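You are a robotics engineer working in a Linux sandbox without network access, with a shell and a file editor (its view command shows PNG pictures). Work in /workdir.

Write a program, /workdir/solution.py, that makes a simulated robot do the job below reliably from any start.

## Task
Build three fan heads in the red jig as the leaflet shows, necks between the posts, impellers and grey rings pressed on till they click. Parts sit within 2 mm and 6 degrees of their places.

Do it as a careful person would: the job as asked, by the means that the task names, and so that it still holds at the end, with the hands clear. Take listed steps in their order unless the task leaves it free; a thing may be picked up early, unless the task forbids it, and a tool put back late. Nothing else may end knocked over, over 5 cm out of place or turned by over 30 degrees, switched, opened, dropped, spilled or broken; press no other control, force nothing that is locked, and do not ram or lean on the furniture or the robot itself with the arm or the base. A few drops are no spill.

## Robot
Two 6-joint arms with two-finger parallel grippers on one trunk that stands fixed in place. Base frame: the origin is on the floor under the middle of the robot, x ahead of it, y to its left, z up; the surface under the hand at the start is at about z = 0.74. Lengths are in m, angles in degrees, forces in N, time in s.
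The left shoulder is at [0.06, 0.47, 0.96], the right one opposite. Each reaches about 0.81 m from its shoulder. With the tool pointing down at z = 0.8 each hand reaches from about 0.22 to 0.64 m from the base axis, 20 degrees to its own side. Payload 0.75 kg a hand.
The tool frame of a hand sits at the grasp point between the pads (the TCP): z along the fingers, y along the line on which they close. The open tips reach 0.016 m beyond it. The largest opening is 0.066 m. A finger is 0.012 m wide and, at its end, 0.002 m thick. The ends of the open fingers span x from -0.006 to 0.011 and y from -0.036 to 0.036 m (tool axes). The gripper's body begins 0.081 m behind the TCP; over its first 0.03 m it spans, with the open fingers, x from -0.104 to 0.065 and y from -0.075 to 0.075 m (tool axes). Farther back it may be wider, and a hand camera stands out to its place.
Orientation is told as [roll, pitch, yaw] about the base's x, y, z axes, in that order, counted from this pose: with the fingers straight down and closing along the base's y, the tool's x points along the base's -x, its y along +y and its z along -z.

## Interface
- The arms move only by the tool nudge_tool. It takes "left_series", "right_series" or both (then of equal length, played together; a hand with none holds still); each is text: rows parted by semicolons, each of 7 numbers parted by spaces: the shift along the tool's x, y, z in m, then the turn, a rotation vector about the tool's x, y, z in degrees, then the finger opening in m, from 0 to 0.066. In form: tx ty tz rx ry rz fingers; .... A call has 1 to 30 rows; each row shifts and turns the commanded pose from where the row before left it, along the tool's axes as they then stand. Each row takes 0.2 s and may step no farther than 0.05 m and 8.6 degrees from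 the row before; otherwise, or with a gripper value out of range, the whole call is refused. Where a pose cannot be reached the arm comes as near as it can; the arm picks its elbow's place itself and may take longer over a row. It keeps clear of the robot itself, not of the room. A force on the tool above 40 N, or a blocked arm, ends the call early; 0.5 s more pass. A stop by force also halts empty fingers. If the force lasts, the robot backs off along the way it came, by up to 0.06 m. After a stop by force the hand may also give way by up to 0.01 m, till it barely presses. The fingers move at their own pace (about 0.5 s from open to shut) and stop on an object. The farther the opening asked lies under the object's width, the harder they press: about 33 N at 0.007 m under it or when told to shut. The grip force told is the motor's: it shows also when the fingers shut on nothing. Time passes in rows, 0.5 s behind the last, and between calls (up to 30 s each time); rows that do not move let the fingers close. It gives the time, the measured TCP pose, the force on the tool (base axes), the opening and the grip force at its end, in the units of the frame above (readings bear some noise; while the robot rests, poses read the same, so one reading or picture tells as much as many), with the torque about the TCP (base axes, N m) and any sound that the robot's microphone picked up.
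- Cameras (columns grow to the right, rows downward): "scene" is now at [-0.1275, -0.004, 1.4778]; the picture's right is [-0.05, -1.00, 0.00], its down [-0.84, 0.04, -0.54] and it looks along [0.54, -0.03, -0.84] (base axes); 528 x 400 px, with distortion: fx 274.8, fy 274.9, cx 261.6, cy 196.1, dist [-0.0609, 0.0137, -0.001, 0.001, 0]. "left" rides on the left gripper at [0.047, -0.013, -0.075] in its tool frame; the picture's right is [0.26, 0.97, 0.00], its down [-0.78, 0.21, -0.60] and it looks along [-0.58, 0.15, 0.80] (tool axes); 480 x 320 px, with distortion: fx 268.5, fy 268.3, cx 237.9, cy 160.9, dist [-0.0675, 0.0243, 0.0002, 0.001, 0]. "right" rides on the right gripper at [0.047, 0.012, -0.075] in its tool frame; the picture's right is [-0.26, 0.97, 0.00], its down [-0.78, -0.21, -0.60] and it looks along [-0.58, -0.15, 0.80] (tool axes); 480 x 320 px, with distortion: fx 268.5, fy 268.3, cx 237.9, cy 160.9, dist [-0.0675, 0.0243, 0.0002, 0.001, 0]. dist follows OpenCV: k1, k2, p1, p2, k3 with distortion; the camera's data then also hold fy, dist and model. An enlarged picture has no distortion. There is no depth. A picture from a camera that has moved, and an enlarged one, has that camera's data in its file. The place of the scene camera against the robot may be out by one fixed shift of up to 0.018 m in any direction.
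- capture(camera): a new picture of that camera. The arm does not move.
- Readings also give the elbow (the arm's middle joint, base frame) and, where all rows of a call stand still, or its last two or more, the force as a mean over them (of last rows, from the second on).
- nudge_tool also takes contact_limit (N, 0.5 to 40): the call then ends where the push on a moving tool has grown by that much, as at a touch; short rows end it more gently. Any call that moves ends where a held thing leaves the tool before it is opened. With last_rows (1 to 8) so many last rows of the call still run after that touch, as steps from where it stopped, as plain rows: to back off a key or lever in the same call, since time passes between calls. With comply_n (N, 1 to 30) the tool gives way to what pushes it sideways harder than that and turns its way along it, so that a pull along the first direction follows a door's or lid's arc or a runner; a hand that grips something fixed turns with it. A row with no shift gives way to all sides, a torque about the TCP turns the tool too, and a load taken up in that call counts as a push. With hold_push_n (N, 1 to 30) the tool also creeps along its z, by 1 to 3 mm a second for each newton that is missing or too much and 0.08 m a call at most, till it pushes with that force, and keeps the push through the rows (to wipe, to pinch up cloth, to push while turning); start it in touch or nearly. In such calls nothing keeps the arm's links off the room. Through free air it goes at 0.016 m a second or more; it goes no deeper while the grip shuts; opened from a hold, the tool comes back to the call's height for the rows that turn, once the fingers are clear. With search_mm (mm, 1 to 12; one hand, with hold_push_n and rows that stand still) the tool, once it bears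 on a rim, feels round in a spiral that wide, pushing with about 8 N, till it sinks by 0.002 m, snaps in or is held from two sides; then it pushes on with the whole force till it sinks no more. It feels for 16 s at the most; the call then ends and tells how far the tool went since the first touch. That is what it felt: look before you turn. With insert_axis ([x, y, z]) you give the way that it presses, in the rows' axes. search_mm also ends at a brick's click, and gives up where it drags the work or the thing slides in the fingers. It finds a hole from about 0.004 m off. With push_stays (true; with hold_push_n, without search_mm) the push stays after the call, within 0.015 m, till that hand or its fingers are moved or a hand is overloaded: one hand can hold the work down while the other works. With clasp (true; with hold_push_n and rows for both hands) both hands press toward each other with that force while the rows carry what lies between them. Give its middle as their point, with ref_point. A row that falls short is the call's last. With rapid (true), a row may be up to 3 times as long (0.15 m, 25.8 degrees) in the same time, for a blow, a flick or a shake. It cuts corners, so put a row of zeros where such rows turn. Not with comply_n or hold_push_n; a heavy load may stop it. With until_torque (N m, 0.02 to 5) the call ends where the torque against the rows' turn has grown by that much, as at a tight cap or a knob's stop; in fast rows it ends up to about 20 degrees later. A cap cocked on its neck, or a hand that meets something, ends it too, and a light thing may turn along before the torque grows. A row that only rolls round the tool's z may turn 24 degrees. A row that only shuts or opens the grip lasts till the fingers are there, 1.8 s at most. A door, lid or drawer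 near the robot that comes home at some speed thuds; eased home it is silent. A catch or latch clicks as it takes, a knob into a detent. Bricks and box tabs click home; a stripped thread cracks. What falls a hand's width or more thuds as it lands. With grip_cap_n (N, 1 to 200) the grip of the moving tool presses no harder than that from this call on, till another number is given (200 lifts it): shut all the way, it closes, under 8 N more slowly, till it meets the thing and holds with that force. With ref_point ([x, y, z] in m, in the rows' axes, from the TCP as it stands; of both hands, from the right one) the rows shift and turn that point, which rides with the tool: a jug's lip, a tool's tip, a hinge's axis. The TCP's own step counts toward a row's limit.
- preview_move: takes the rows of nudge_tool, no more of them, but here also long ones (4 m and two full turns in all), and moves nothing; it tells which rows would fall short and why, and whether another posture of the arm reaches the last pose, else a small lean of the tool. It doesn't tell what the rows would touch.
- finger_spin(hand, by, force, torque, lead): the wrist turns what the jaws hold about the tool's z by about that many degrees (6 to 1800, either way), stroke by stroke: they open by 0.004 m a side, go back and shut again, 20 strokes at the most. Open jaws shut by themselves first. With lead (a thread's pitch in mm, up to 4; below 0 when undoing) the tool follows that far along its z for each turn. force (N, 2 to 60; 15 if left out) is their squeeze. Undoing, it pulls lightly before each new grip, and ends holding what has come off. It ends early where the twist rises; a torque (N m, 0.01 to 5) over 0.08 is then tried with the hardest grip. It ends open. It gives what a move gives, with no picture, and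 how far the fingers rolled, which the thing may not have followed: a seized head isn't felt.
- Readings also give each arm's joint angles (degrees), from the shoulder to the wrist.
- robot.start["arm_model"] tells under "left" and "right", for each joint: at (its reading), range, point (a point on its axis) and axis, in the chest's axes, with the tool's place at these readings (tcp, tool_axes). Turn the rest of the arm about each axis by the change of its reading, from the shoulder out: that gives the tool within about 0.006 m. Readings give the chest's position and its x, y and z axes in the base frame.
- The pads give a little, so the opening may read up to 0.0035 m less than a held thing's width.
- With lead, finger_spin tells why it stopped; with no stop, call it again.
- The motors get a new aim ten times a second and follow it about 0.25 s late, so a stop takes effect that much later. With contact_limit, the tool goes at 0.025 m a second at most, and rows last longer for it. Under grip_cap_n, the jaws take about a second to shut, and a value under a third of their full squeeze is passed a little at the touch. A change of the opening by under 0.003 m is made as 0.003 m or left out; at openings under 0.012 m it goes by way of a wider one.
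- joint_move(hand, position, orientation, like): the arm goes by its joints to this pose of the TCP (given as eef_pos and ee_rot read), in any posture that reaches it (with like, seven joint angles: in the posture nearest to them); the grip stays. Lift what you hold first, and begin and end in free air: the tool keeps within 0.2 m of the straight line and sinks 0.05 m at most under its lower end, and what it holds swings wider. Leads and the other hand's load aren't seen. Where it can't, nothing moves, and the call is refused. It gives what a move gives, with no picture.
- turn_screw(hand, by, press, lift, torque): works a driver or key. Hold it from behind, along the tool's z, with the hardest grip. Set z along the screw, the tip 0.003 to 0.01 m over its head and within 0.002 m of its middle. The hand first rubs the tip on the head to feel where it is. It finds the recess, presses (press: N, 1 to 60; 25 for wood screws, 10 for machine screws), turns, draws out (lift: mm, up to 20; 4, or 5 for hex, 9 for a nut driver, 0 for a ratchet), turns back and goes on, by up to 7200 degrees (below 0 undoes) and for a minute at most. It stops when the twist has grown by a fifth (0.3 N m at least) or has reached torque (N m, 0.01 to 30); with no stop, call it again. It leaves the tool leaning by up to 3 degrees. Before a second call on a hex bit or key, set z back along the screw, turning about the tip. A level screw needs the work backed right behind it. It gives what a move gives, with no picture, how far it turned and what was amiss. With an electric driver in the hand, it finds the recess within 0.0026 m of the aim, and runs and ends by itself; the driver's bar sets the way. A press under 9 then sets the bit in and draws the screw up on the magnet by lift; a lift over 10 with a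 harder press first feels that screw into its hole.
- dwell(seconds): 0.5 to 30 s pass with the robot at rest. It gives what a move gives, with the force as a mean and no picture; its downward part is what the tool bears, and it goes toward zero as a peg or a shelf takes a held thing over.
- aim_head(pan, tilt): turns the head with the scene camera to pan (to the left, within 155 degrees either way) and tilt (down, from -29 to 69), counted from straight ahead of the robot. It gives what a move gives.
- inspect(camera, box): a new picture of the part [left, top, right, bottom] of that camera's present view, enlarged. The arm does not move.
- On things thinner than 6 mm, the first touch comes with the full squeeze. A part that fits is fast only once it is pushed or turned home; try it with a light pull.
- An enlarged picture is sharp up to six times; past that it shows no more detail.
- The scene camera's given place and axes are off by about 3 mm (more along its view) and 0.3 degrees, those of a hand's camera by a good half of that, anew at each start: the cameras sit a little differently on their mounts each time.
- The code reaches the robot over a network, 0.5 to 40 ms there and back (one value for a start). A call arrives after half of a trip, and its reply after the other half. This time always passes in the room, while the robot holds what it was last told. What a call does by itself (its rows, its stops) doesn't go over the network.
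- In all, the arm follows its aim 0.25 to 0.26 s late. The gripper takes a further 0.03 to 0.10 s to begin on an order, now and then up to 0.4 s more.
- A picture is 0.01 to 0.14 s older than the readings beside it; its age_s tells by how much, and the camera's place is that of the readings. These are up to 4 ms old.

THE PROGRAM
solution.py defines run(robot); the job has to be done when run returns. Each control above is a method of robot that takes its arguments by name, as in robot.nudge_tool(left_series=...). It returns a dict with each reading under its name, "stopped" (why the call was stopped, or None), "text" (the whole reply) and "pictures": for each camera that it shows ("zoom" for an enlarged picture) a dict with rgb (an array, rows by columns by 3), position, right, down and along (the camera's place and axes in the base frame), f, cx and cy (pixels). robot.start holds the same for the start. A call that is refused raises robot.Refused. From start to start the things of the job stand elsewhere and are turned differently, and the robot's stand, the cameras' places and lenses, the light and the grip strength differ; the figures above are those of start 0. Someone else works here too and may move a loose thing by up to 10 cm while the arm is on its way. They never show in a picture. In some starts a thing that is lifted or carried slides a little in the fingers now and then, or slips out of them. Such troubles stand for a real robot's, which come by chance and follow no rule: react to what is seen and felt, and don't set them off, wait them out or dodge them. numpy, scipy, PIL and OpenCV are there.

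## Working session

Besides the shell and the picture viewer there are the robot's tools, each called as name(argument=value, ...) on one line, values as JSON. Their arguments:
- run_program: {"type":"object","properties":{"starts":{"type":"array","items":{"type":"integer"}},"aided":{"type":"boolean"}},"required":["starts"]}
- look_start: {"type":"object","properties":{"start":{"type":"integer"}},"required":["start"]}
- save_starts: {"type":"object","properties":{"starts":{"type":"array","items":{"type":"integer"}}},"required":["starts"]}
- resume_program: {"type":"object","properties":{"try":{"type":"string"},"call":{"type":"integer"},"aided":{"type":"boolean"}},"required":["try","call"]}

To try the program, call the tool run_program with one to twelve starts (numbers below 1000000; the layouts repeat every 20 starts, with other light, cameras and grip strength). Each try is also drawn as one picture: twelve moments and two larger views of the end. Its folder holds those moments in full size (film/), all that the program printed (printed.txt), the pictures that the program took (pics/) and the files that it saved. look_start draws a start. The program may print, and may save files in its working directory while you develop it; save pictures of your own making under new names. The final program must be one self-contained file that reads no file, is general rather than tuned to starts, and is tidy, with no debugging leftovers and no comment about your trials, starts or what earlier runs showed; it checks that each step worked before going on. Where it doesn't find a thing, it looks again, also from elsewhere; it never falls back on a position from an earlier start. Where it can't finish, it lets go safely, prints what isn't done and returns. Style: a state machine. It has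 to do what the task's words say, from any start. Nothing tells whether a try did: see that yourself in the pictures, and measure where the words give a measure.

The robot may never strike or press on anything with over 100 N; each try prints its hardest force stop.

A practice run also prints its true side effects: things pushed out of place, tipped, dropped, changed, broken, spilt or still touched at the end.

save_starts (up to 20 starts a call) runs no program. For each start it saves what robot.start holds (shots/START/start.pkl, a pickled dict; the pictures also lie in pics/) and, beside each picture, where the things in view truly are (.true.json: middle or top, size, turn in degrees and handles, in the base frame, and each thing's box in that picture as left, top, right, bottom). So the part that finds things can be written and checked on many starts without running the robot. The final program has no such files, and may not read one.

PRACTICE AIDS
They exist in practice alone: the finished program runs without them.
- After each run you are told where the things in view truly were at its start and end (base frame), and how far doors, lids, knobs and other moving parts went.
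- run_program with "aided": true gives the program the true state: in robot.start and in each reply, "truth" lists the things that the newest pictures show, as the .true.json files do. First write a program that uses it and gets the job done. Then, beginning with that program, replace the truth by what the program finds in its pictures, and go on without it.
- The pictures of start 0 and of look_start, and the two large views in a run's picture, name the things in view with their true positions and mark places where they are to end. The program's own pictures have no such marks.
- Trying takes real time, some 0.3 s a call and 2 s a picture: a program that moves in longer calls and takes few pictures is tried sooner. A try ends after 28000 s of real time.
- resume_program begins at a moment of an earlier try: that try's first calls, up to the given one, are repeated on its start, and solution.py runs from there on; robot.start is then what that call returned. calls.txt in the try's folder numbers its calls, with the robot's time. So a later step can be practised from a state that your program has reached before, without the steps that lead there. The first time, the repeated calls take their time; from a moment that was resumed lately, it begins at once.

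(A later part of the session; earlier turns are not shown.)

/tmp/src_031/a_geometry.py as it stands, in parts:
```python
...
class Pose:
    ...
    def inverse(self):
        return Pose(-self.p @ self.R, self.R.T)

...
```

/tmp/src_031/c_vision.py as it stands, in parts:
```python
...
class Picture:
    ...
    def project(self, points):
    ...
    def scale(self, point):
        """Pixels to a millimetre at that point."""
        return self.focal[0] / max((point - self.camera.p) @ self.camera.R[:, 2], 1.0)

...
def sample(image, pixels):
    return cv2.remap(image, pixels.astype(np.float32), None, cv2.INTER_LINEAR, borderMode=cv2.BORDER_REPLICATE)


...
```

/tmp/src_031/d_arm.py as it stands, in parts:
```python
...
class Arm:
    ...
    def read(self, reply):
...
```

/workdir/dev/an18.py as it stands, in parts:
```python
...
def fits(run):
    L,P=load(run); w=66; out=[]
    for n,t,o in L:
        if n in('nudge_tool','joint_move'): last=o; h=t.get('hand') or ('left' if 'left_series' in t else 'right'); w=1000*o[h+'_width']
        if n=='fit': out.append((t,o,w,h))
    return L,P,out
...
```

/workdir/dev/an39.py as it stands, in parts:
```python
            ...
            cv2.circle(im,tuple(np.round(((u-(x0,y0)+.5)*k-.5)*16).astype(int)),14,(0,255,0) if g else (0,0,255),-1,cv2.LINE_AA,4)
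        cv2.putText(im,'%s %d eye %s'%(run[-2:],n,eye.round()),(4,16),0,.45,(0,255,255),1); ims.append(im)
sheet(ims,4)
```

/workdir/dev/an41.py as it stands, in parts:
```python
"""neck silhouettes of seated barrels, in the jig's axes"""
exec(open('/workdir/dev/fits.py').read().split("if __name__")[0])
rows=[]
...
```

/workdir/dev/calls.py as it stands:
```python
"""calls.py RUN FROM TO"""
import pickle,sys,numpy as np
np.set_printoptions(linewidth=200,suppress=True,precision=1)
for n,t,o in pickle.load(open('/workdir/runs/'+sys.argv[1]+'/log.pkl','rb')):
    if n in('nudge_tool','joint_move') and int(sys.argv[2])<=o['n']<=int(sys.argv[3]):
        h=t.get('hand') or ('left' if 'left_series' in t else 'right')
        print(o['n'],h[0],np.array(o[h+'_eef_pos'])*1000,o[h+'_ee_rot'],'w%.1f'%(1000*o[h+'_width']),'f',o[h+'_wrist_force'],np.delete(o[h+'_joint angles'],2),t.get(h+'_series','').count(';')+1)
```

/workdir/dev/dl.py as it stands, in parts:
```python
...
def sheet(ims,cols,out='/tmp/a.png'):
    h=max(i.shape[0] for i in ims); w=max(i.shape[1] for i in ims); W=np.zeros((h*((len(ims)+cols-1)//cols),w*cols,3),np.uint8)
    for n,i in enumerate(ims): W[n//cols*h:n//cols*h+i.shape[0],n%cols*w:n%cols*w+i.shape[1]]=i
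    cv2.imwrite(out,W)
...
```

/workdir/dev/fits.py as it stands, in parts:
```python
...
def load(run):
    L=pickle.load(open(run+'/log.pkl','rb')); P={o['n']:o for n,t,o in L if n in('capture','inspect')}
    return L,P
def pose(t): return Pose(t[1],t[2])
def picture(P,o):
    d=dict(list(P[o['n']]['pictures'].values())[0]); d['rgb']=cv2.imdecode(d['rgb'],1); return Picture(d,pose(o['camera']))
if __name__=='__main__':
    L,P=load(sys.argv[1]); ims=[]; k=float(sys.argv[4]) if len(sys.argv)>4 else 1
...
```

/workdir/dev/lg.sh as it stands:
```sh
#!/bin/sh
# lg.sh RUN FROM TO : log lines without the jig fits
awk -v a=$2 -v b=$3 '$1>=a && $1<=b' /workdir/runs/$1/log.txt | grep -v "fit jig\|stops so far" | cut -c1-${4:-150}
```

```bash
cd /workdir; sh dev/lg.sh 031_start77 380 470 | cut -c1-190 | head -110
```

```text
 380   478       fit barrel 0.78/326 [-1.5 -1.5  0.4  0.  -0.   0.7]
 380   478 GRASP
 382   484       fit barrel 0.82/325 [ 0.1  0.1  0.   0.1 -0.2  0.2]
 390   490 LIFT w 55.599999999999994 e [-0.2  0.9  0.2  0.3 -0.5  1.5]
 392   491       fit barrel 0.84/311 [-0.1 -0.4  0.4  0.3 -0.8 -0.1]
 392   491     watch True slide [-0.1 -0.4  0.4  0.3 -0.8 -0.1]
 392   491 TRANSPORT
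 393   494   !! nudge_tool stopped in row 8 (left hand): the held thing left the tool; the commanded pose is now the measured one ['stopped in row 8 (
 393   494 ### SETBACK a move was cut short: stopped in row 8 (left hand): the held thing left the tool; the commanded pose is now the measured one
 393   494 RECOVER
 397   499 SURVEY
 408   503    FOUND 17 Counter({'ring': 3, 'rier': 3, 'rrel': 2}) [('barrel', array([-50., 171.,  89.])), ('barrel', array([-160.,  171.,   89.]))]
 408   503 SEARCH
 410   517       fit barrel 0.71/283 [  6.9  -1.    1.7  -1.6 -11.5   5.6]
 410   517       fit barrel 0.74/283 [ 0.1  0.   0.1 -3.1  0.1 15.3]
 410   517       fit barrel 0.69/287 [-3.6 -6.3 -0.9 -7.8  4.7 -2.5]
 410   517       fit barrel 0.50/262 [ 0.4  1.1 -0.3 -2.7  1.3 14.2]
 410   517       fit barrel 0.52/260 [ 0.2  1.2 -0.1  1.3  0.2  2.3]
 410   517       fit barrel 0.50/264 [ 0.5  1.6 -0.2 -1.9  1.1 14.7]
 410   517       fit barrel 0.51/264 [ 0.5  1.7 -0.2 -1.8  1.1 14.7]
 410   517       fit barrel 0.68/284 [  6.7  -5.3 -10.8  -2.9 -10.1 -13.3]
 410   517       fit barrel 0.60/292 [ -5.2  -5.1  -1.3 -14.5  11.1  -6.7]
 410   517    POSE search barrel [-78.8 126.2  -4.4] tilt 12 yaw 21 True None False
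 410   517 GAUGE
 412   549       fit barrel 0.70/301 [ 0.5  0.7  0.3 -0.4 -0.6  2.1]
 414   552       fit barrel 0.77/311 [ 0.   0.9  1.3 -0.1 -0.4 -0.7]
 416   555       fit barrel 0.72/259 [ 0.1  0.9  0.7 -0.2 -0.   2.1]
 416   555       fit barrel 0.71/301 [ 0.5 -0.3 -1.  -0.2 -0.2  2.1]
 416   555       fit barrel 0.77/311 [ 0.  0.  0.  0. -0.  0.]
 416   555       fit barrel 0.73/260 [ 0.1 -0.  -0.5 -0.1  0.4  2.8]
 416   555       fit barrel 0.71/301 [ 0.2 -0.1  0.  -0.2 -0.1  1. ]
 416   555       fit barrel 0.77/311 [-0.3  0.2  1.   0.1  0.1 -1.6]
 416   555       fit barrel 0.73/260 [-0.2  0.2  0.5 -0.   0.5  1.1]
 416   555       fit barrel 0.71/301 [ 0.2 -0.1  0.  -0.1 -0.   0.5]
 416   555       fit barrel 0.74/311 [-0.3  0.1  0.8 -0.2  0.2 -0.5]
 416   555       fit barrel 0.72/259 [-0.2  0.2  0.4  0.   0.3  0.9]
 416   555     triangulate 3 [-78.5 126.9  -4.1] tilt 12 proof 0.65
 416   555    POSE gauge barrel [-78.5 126.9  -4.1] tilt 12 yaw 23 True None False
 416   555 SEARCH
 418   564 APPROACH right barrel [-78.5 126.9  -4.1] seat 0 t30 h16/16 c4
 420   570       fit barrel 0.77/328 [0.2 0.4 0.7 0.  0.  1. ]
 420   570 GRASP
 422   576       fit barrel 0.69/327 [ 0.2 -0.1 -0.2 -0.1 -0.3 -0.3]
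 425   578 LIFT w 55.4 e [-0.8 -0.2 -0.6 -0.2 -0.4 -0. ]
 427   579       fit barrel 0.64/314 [ 0.7  0.1  0.3 -0.2  0.1 -0.2]
 427   579     watch True slide [ 0.7  0.1  0.3 -0.2  0.1 -0.2]
 427   579 TRANSPORT
 428   582 ALIGN
 429   582       fit barrel 0.66/312 [ 0.5  0.1  0.   0.2 -1.   0.2]
 429   582     watch True slide [ 0.5  0.1  0.   0.2 -1.   0.2] at [ 0.4  1.1 48.7  0.5 -0.9 -0. ] f [ -8.8 -13.1  -0.6]
 436   586       fit barrel 0.67/313 [ 0.2  0.1 -0.   0.2 -0.4 -0.1]
 436   586     watch True slide [ 0.2  0.1 -0.   0.2 -0.4 -0.1] at [-0.4 -0.8 31.9 -0.3 -0.1 -0.3] f [-3.6 -5.7 -3.8]
 436   586 LOWER [  0.4   0.8 -26.9   0.3   0.1   0.3]
 437   587     push 2 f [0.8 1.1 2.8]
 438   587       fit barrel 0.66/313 [ 0.3 -0.2  0.  -0.3 -0.6 -0.1]
 438   587     watch True slide [ 0.3 -0.2  0.  -0.3 -0.6 -0.1] at [-1.  -0.5 24.  -0.4 -0.1 -0.2] f [0.8 1.1 2.8]
 439   588     push 2 f [-2.4 -1.1  3.7]
 440   588       fit barrel 0.70/312 [-0.   0.4 -0.1  0.8  0.   0. ]
 440   588     watch True slide [-0.   0.4 -0.1  0.8  0.   0. ] at [-0.9  0.2 16.6  0.6  0.3 -0.3] f [-2.4 -1.1  3.7]
 441   589     push 2 f [ -8.7 -12.    6.3]
 442   589       fit barrel 0.71/312 [ 0.1  0.1 -0.   0.2 -0.1 -0. ]
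 442   589     watch True slide [ 0.1  0.1 -0.   0.2 -0.1 -0. ] at [ 1.   0.5 15.7  0.6 -0.4  0. ] f [ -8.7 -12.    6.3]
 443   590     push 4 f [-2.3 -5.2  8.6]
 444   590       fit barrel 0.70/312 [ 0.   0.   0.   0.1 -0.1  0. ]
 444   590     watch True slide [ 0.   0.   0.   0.1 -0.1  0. ] at [ 1.4  0.9 15.5  0.7 -0.7  0.2] f [-2.3 -5.2  8.6]
 445   591     push 6 f [ 0.9  1.7 10.7]
 446   591       fit barrel 0.71/312 [ 0.3  0.   0.1  0.1 -0.5  0. ]
 446   591     watch True slide [ 0.3  0.   0.1  0.1 -0.5  0. ] at [ 1.5  0.6 15.2  0.7 -1.3  0.2] f [ 0.9  1.7 10.7]
 447   592     push 8 f [1.  2.1 5.9]
 448   592       fit barrel 0.64/292 [ 0.6  0.4  0.6  0.4 -0.5 -0.5]
 448   592     watch True slide [ 0.6  0.4  0.6  0.4 -0.5 -0.5] at [-3.8 -0.2  1.6  0.4 -0.4 -0.3] f [1.  2.1 5.9]
 448   592 SETTLE
 449   593     push 7 f [-7.1 -9.4  8.9]
 450   594     push 1 f [-2.  -0.8  1.5]
 451   595     push 1 f [-2.6 -2.9  2.5]
 452   596     push 1 f [-3.3 -2.8  1.7]
 453   597     push 1 f [-1.2 -2.5  2.1]
 454   598     push 1 f [-1.3 -1.3  2.8]
 455   599     push 1 f [-11.  -15.3   1.8]
 455   599 RELEASE
 458   602 VERIFY
 459   602       fit barrel 0.73/288 [ 1.   0.  -0.7 -0.3  0.3  0.3]
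 459   602    SEATED barrel 0 True [ 0.8 -0.   0. ]
 461   610 APPROACH left barrel [-114.1  364.8   -6.8] seat 1 t33 h-56/-56 c13
 465   626       fit barrel 0.71/328 [-2.3 -1.   0.6 -0.1  0.1  0.9]
 465   626 GRASP
 467   631       fit barrel 0.81/326 [ 0.  -0.3 -0.3 -0.1  0.2 -0. ]
```

View /workdir/runs/031_start77/film.png

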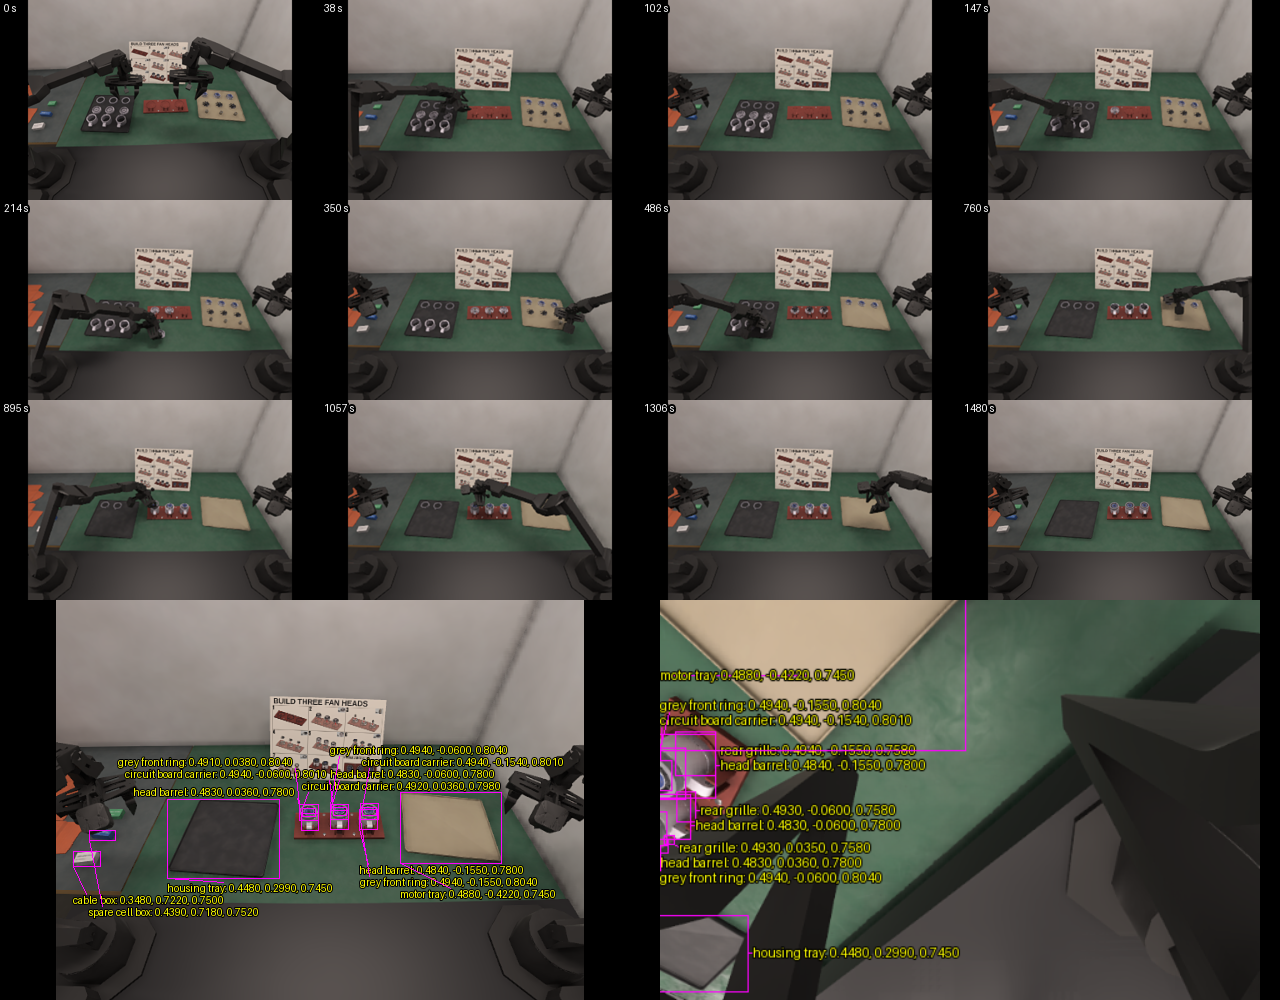

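```bash
cd /workdir && python3 dev/fits.py runs/031_start77 382,392,414,420,429,459 3 1.1 best; python3 dev/calls.py 031_start77 390 397 | cut -c1-200
```

```text
390 l [364.6 215.9 785.4] [0.7, 21.4, 151.2] w55.6 f [0.5, -1.9, 0.9] [  41.9   20.1  126.4  -18.4   13.1 -149.8] 3
391 l [366.2 214.3 809.5] [0.7, 21.4, 151.1] w55.6 f [-1.0, 0.8, -6.0] [  41.9   16.3  125.5  -13.6   17.6 -155. ] 2
393 l [435.2 114.6 842.7] [0.7, 20.5, 156.4] w0.0 f [-3.2, 3.2, -0.9] [  46.2   29.3   93.7  -11.5   38.3 -149.7] 15
394 l [437.8 111.6 880.1] [1.1, 21.8, 156.3] w0.0 f [-1.4, -0.9, -5.4] [  46.2   25.8   91.8  -10.6   42.2 -151.2] 2
395 l [437.1 112.6 879.9] [1.0, 21.4, 156.3] w0.0 f [-1.6, 1.7, -0.2] [  46.2   25.8   91.7  -10.6   42.7 -151.2] 1
396 l [437.2 112.5 880.1] [1.0, 21.4, 156.3] w0.0 f [-1.4, 1.7, -2.3] [  46.2   25.8   91.7  -10.6   42.7 -151.2] 6
397 l [437.5 112.7 880.3] [0.9, 21.5, 156.2] w65.7 f [-1.0, 2.3, -1.4] [  46.2   25.7   91.7  -10.7   42.7 -151.2] 3
```

View /tmp/a.png

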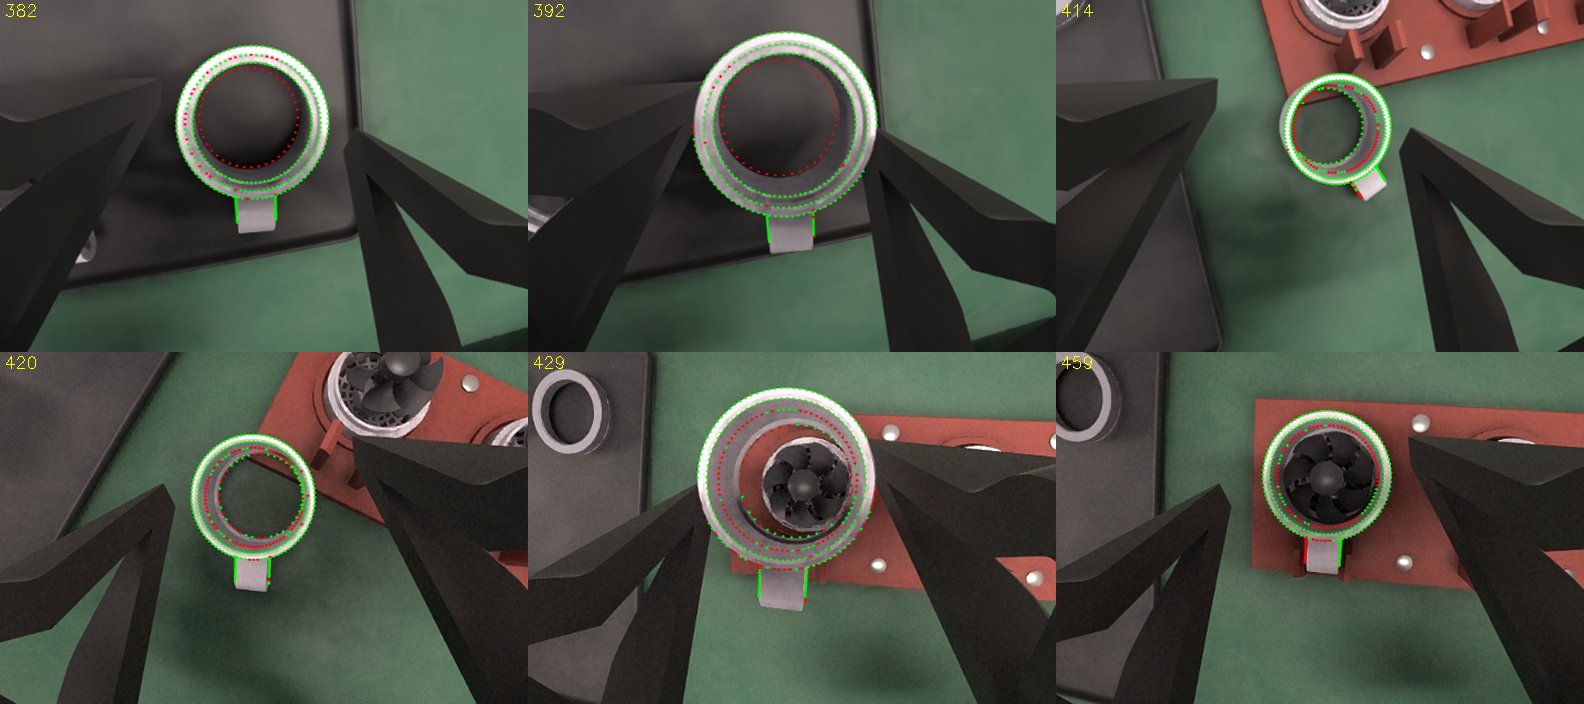

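```bash
cd /workdir && ls runs | awk -F_ '$1>=15' | wc -l; grep -H -E "left the tool|slipped out" runs/0{15,16,17,18,19,20,21,24,27,28,29,30,31}_*/printed.txt 2>/dev/null | cut -c1-130; echo; grep -H "slid in" runs/0{24,27,28,29,30,31}_*/printed.txt | cut -c1-120; ls runs | tr '\n' ' '; cat dev/x6.py; cat dev/mk.sh; cat dev/log.py
```

```text
55
runs/021_start48/printed.txt:impeller, head 3: [408] a move was cut short: stopped in row 6 (right hand): the held thing left the 
runs/027_start74/printed.txt:impeller, head 1: [534] a move was cut short: stopped in row 6 (right hand): the held thing left the 
runs/028_start59/printed.txt:barrel, head 3: [567] a move was cut short: stopped in row 2 (right hand): the held thing left the to
runs/028_start59/printed.txt:barrel, head 3: [604] it slipped out of the fingers
runs/028_start59/printed.txt:barrel, head 3: [605] a move was cut short: stopped in row 1 (right hand): the held thing left the to
runs/028_start59/printed.txt:barrel, head 3: [645] a move was cut short: stopped in row 9 (right hand): the held thing left the to
runs/028_start59/printed.txt:barrel, head 3: [686] a move was cut short: stopped in row 8 (right hand): the held thing left the to
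runs/029_start59/printed.txt:barrel, head 2: [475] a move was cut short: stopped in row 2 (left hand): the held thing left the too
runs/031_start77/printed.txt:barrel, head 1: [393] a move was cut short: stopped in row 8 (left hand): the held thing left the too
runs/031_start78/printed.txt:grey ring, head 2: [731] a move was cut short: stopped in row 1 (left hand): the held thing left the 

runs/027_start56/printed.txt:motor, head 1: [212] it has slid in the fingers
runs/027_start56/printed.txt:barrel, head 2: [582] it has slid in the fingers
runs/027_start74/printed.txt:barrel, head 2: [697] it has slid in the fingers
runs/027_start74/printed.txt:barrel, head 2: [717] it has slid in the fingers
runs/030_start65/printed.txt:barrel, head 2: [483] it has slid in the fingers
runs/030_start65/printed.txt:barrel, head 2: [549] it has slid in the fingers
runs/030_start68/printed.txt:barrel, head 3: [584] it has slid in the fingers
runs/031_start75/printed.txt:barrel, head 2: [459] it has slid in the fingers
002_start0 003_start0 004_start0 005_start0 006_start0 007_start0 008_start0 009_start0 010_start1 010_start2 011_start3 012_start0 012_start4 013_start106 013_start219 013_start28 013_start337 013_start51 014_start6 015_start12 016_start0 017_start0 018_start39 019_start20 020_start41 020_start42 020_start43 020_start44 021_start43 021_start45 021_start46 021_start47 021_start48 021_start49 022_start48 023_start46 024_start50 024_start53 024_start54 024_start55 024_start56 024_start57 025_start56 026_start46 026_start49 026_start53 026_start54 026_start56 027_start56 027_start58 027_start71 027_start74 028_start52 028_start59 028_start60 028_start76 028_start94 029_start59 029_start60 029_start61 029_start62 029_start63 030_start64 030_start65 030_start66 030_start67 030_start68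 030_start69 031_start70 031_start72 031_start73 031_start75 031_start77 031_start78 # drop experiment: every part is let go once on the way
import random
RNG = random.Random(5); DROPPED = set()
_ga = Logged.__getattr__
def _getattr(s, n):
    f = _ga(s, n)
    if n != 'nudge_tool': return f
    def g(**k):
        job = NOW.get('job'); (key, series), = k.items(); rows = series.split(';')
        if NOW.get('state') == 'transport' and job.wanted not in DROPPED and len(rows) > 6:
            DROPPED.add(job.wanted); i = RNG.randrange(1, len(rows) - 2)
            rows = rows[:i] + [' '.join(r.split()[:6] + ['%.4f' % (job.part.kind.opening / 1000)]) for r in rows[i:i + 2]]
            o = dict(f(**{key: ';'.join(rows)})); o['stopped'] = 'test drop'
            job.arm.opening = job.part.kind.opening
            say('DROP', job.part.kind.name, i, len(series.split(';')))
            return o
        return f(**k)
    return g
Logged.__getattr__ = _getattr
_init = Job.__init__
def _jinit(s, robot):
    _init(s, robot); NOW['job'] = s; RNG.seed(int(robot.start['left_eef_pos'][0] * 1e6) + 1)
Job.__init__ = _jinit
#!/bin/sh
cd /workdir; cat src/[a-m]_*.py dev/log.py "$@" > solution.py


import pickle, time, traceback, sys
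np.set_printoptions(linewidth=200, suppress=True, precision=1, legacy='1.25')
LOG = []; TXT = []; NOW = {'t': 0, 'n': 0}
def plain(v):
    if isinstance(v, Pose): return ('Pose', v.p, v.R)
    if isinstance(v, (list, tuple)): return [plain(x) for x in v]
    return v
class Logged:
    def __init__(s, r): s.r = r; s.start = r.start; s.Refused = r.Refused; LOG.append(('start', {}, r.start))
    def __getattr__(s, n):
        def f(**k):
            o = getattr(s.r, n)(**k); NOW['n'] += 1; NOW['t'] = o.get('t', NOW['t'])
            c = dict(o); c['n'] = NOW['n']
            if o.get('pictures'):
                c['pictures'] = {a: dict(b, rgb=cv2.imencode('.png', b['rgb'])[1]) for a, b in o['pictures'].items()}
            LOG.append((n, k, c))
            extra = [l for l in o['text'].split('\n') if n not in ('capture', 'inspect') and not l.startswith(('t:', 'left_', 'right_', 'left joints', 'right joints', 'chest', 'head pan', 'stops so far'))]
            if extra or o.get('stopped'): say('  !!', n, o.get('stopped'), extra)
            return o
        return f
def say(*a): TXT.append('%4d %5.0f ' % (NOW['n'], NOW['t']) + ' '.join(str(x) for x in a))
def note(tag, **k):
    LOG.append(('note', tag, k))
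    if tag != 'stiff': say('   ', tag, *['%s=%s' % (a, round(b, 2) if isinstance(b, float) else b) for a, b in k.items()])
_fit = Fit.__init__
def _logged_fit(s, picture, shape, guess, doubt, others=(), *a, **k):
    _fit(s, picture, shape, guess, doubt, others, *a, **k)
    if picture.size[0] == 528 and NOW.get('state') in ('survey', 'begin'): return
    if NOW.get('state') == 'search' and s.match < 0.5: return
    names = {id(K.shape): K.name for K in LEAFLET_ORDER}; names[id(JIG)] = 'jig'; names[id(MOTOR_END)] = 'close-up'; names[id(MOTOR_FACE)] = 'boss'
    nm = names.get(id(shape), 'built' if not shape.solids else 'fingers')
    LOG.append(('fit', nm, dict(n=NOW['n'], camera=plain(picture.camera), guess=plain(guess), pose=plain(s.pose), match=s.match, count=s.count, doubt=doubt, a=plain(a), k={x: plain(y) for x, y in k.items()},
        others=[(names.get(id(o), 'fingers'), plain(p)) for o, p in others], edges=s.edges.astype(np.float32) if s.count else None, agrees=s.agrees if s.count else None)))
    say('      fit', nm, '%.2f/%d' % (s.match, s.count), guess.step_to(s.pose))
Fit.__init__ = _logged_fit
def save():
    with open('log.txt', 'w') as f: f.write('\n'.join(TXT) + '\n')
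    with open('log.pkl', 'wb') as f: pickle.dump(LOG, f)
def traced(name):
    f = getattr(Job, name)
    def g(s, *a, **k):
        NOW['state'] = name; c = s.carry
        say(name, *((s.arm.name, s.part.kind.name, s.part.pose.p, 'seat', c.seat, 't%d h%d/%d' % (c.tilt, c.first_heading, c.last_heading)) if name == 'approach' else ()))
        return f(s, *a, **k)
    g.__name__ = name; setattr(Job, name, g)
```

```bash
cd /workdir
cp -r src dev/src_031
cat > dev/an42.py <<'EOF'
"""an42.py RUN n,n,.. : enlarged crops round the best fitted part, no overlay"""
exec(open('/workdir/dev/fits.py').read().split("if __name__")[0])
L,P=load('runs/'+sys.argv[1]); ims=[]
for n in map(int,sys.argv[2].split(',')):
    F=[o for a,t,o in L if a=='fit' and o['n']==n and t not in('jig','fingers')]; o=max(F,key=lambda o:o['match'])
    pic=picture(P,o); ps=pose(o['pose']); c=pic.project(ps@np.array([0,0,12.])); h=48*pic.scale(ps.p)
    k=260/h; x0,y0=c-h
    im=cv2.warpAffine(pic.rgb[...,::-1],np.array([[k,0,-x0*k],[0,k,-y0*k]],float),(520,520),flags=cv2.INTER_CUBIC).clip(0,255)
    im=(255*(im/255)**.7).astype(np.uint8)
    cv2.putText(im,'%d eye %s'%(n,(ps.inverse()@pic.camera.p).round()),(4,16),0,.5,(0,255,255),1); ims.append(im)
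sheet(ims,3)
EOF
python3 dev/an42.py 031_start77 392,412,416,427,429,467
```

```text
(no output)
```

View /tmp/a.png

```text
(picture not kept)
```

```bash
cd /workdir && cat > dev/an43.py <<'EOF'
"""(r,z) accumulator of circular edges; usage: accumulate([(picture,pose)],zs) -> image"""
exec(open('/workdir/dev/fits.py').read().split("if __name__")[0])
def accumulate(obs,zs,rs=np.arange(2,31,.1),solids=None):
    a=np.linspace(0,2*np.pi,120,endpoint=False); A=np.zeros((len(zs),len(rs))); N=A+1e-9
    for pic,ps in obs:
        g=pic.rgb.mean(-1)
        for i,z in enumerate(zs):
            pts=np.stack(np.broadcast_arrays(rs*np.cos(a)[:,None],rs*np.sin(a)[:,None],z),-1)
            v=sample(g,pic.project(ps@pts)); d=gaussian_filter1d(v,2,axis=1,order=1)*10
            A[i]+=(d/(np.abs(d)+25)).mean(0)
    return A/len(obs)
def peaks(A,zs,rs=np.arange(2,31,.1),least=.15):
    from scipy.ndimage import maximum_filter
    for s in (1,-1):
        B=s*A
        for i,j in zip(*np.nonzero((B==maximum_filter(B,(9,15)))&(B>least))): print('  r %.1f z %.1f  %s %.2f'%(rs[j],zs[i],'brighter outside' if s>0 else 'darker outside',B[i,j]))
def show(A):
    im=np.clip(128+A[::-1]*200,0,255).astype(np.uint8); return cv2.cvtColor(cv2.resize(im,None,fx=2.5,fy=12,interpolation=cv2.INTER_CUBIC),8)
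if __name__=='__main__':
    L,P=load('runs/031_start77'); zs=np.arange(-2,39,.5); ims=[]
    for lo,hi in ((412,460),(380,393),(465,560)):
        F={}
        for a,t,o in L:
            if a=='fit' and t=='barrel' and lo<=o['n']<=hi and o['match']>.6: F.setdefault(o['n'],o)
        obs=[(picture(P,o),pose(o['pose'])) for o in F.values()]
        A=accumulate(obs,zs); print(lo,len(obs)); peaks(A,zs); ims.append(show(A))
EOF
OMP_NUM_THREADS=1 python3 dev/an43.py
```

```text
412 15
  r 30.3 z 1.0  brighter outside 0.15
  r 23.5 z 6.5  brighter outside 0.46
  r 25.5 z 23.0  brighter outside 0.18
  r 24.8 z 28.5  brighter outside 0.19
  r 25.6 z 35.5  brighter outside 0.76
  r 2.4 z 9.5  darker outside 0.18
  r 28.5 z 36.0  darker outside 0.79
380 3
  r 25.1 z 3.0  brighter outside 0.46
  r 28.4 z 4.0  brighter outside 0.22
  r 29.0 z 10.5  brighter outside 0.25
  r 23.3 z 31.0  brighter outside 0.78
  r 25.5 z 36.0  brighter outside 0.58
  r 25.4 z 28.0  darker outside 0.25
  r 28.6 z 36.0  darker outside 0.83
465 23
  r 26.0 z -1.5  brighter outside 0.26
  r 25.0 z 6.5  brighter outside 0.28
  r 27.7 z 18.0  brighter outside 0.25
  r 23.4 z 31.0  brighter outside 0.83
  r 25.6 z 35.5  brighter outside 0.66
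  r 3.2 z 23.0  darker outside 0.17
  r 25.0 z 33.0  darker outside 0.51
  r 28.5 z 36.0  darker outside 0.85
```

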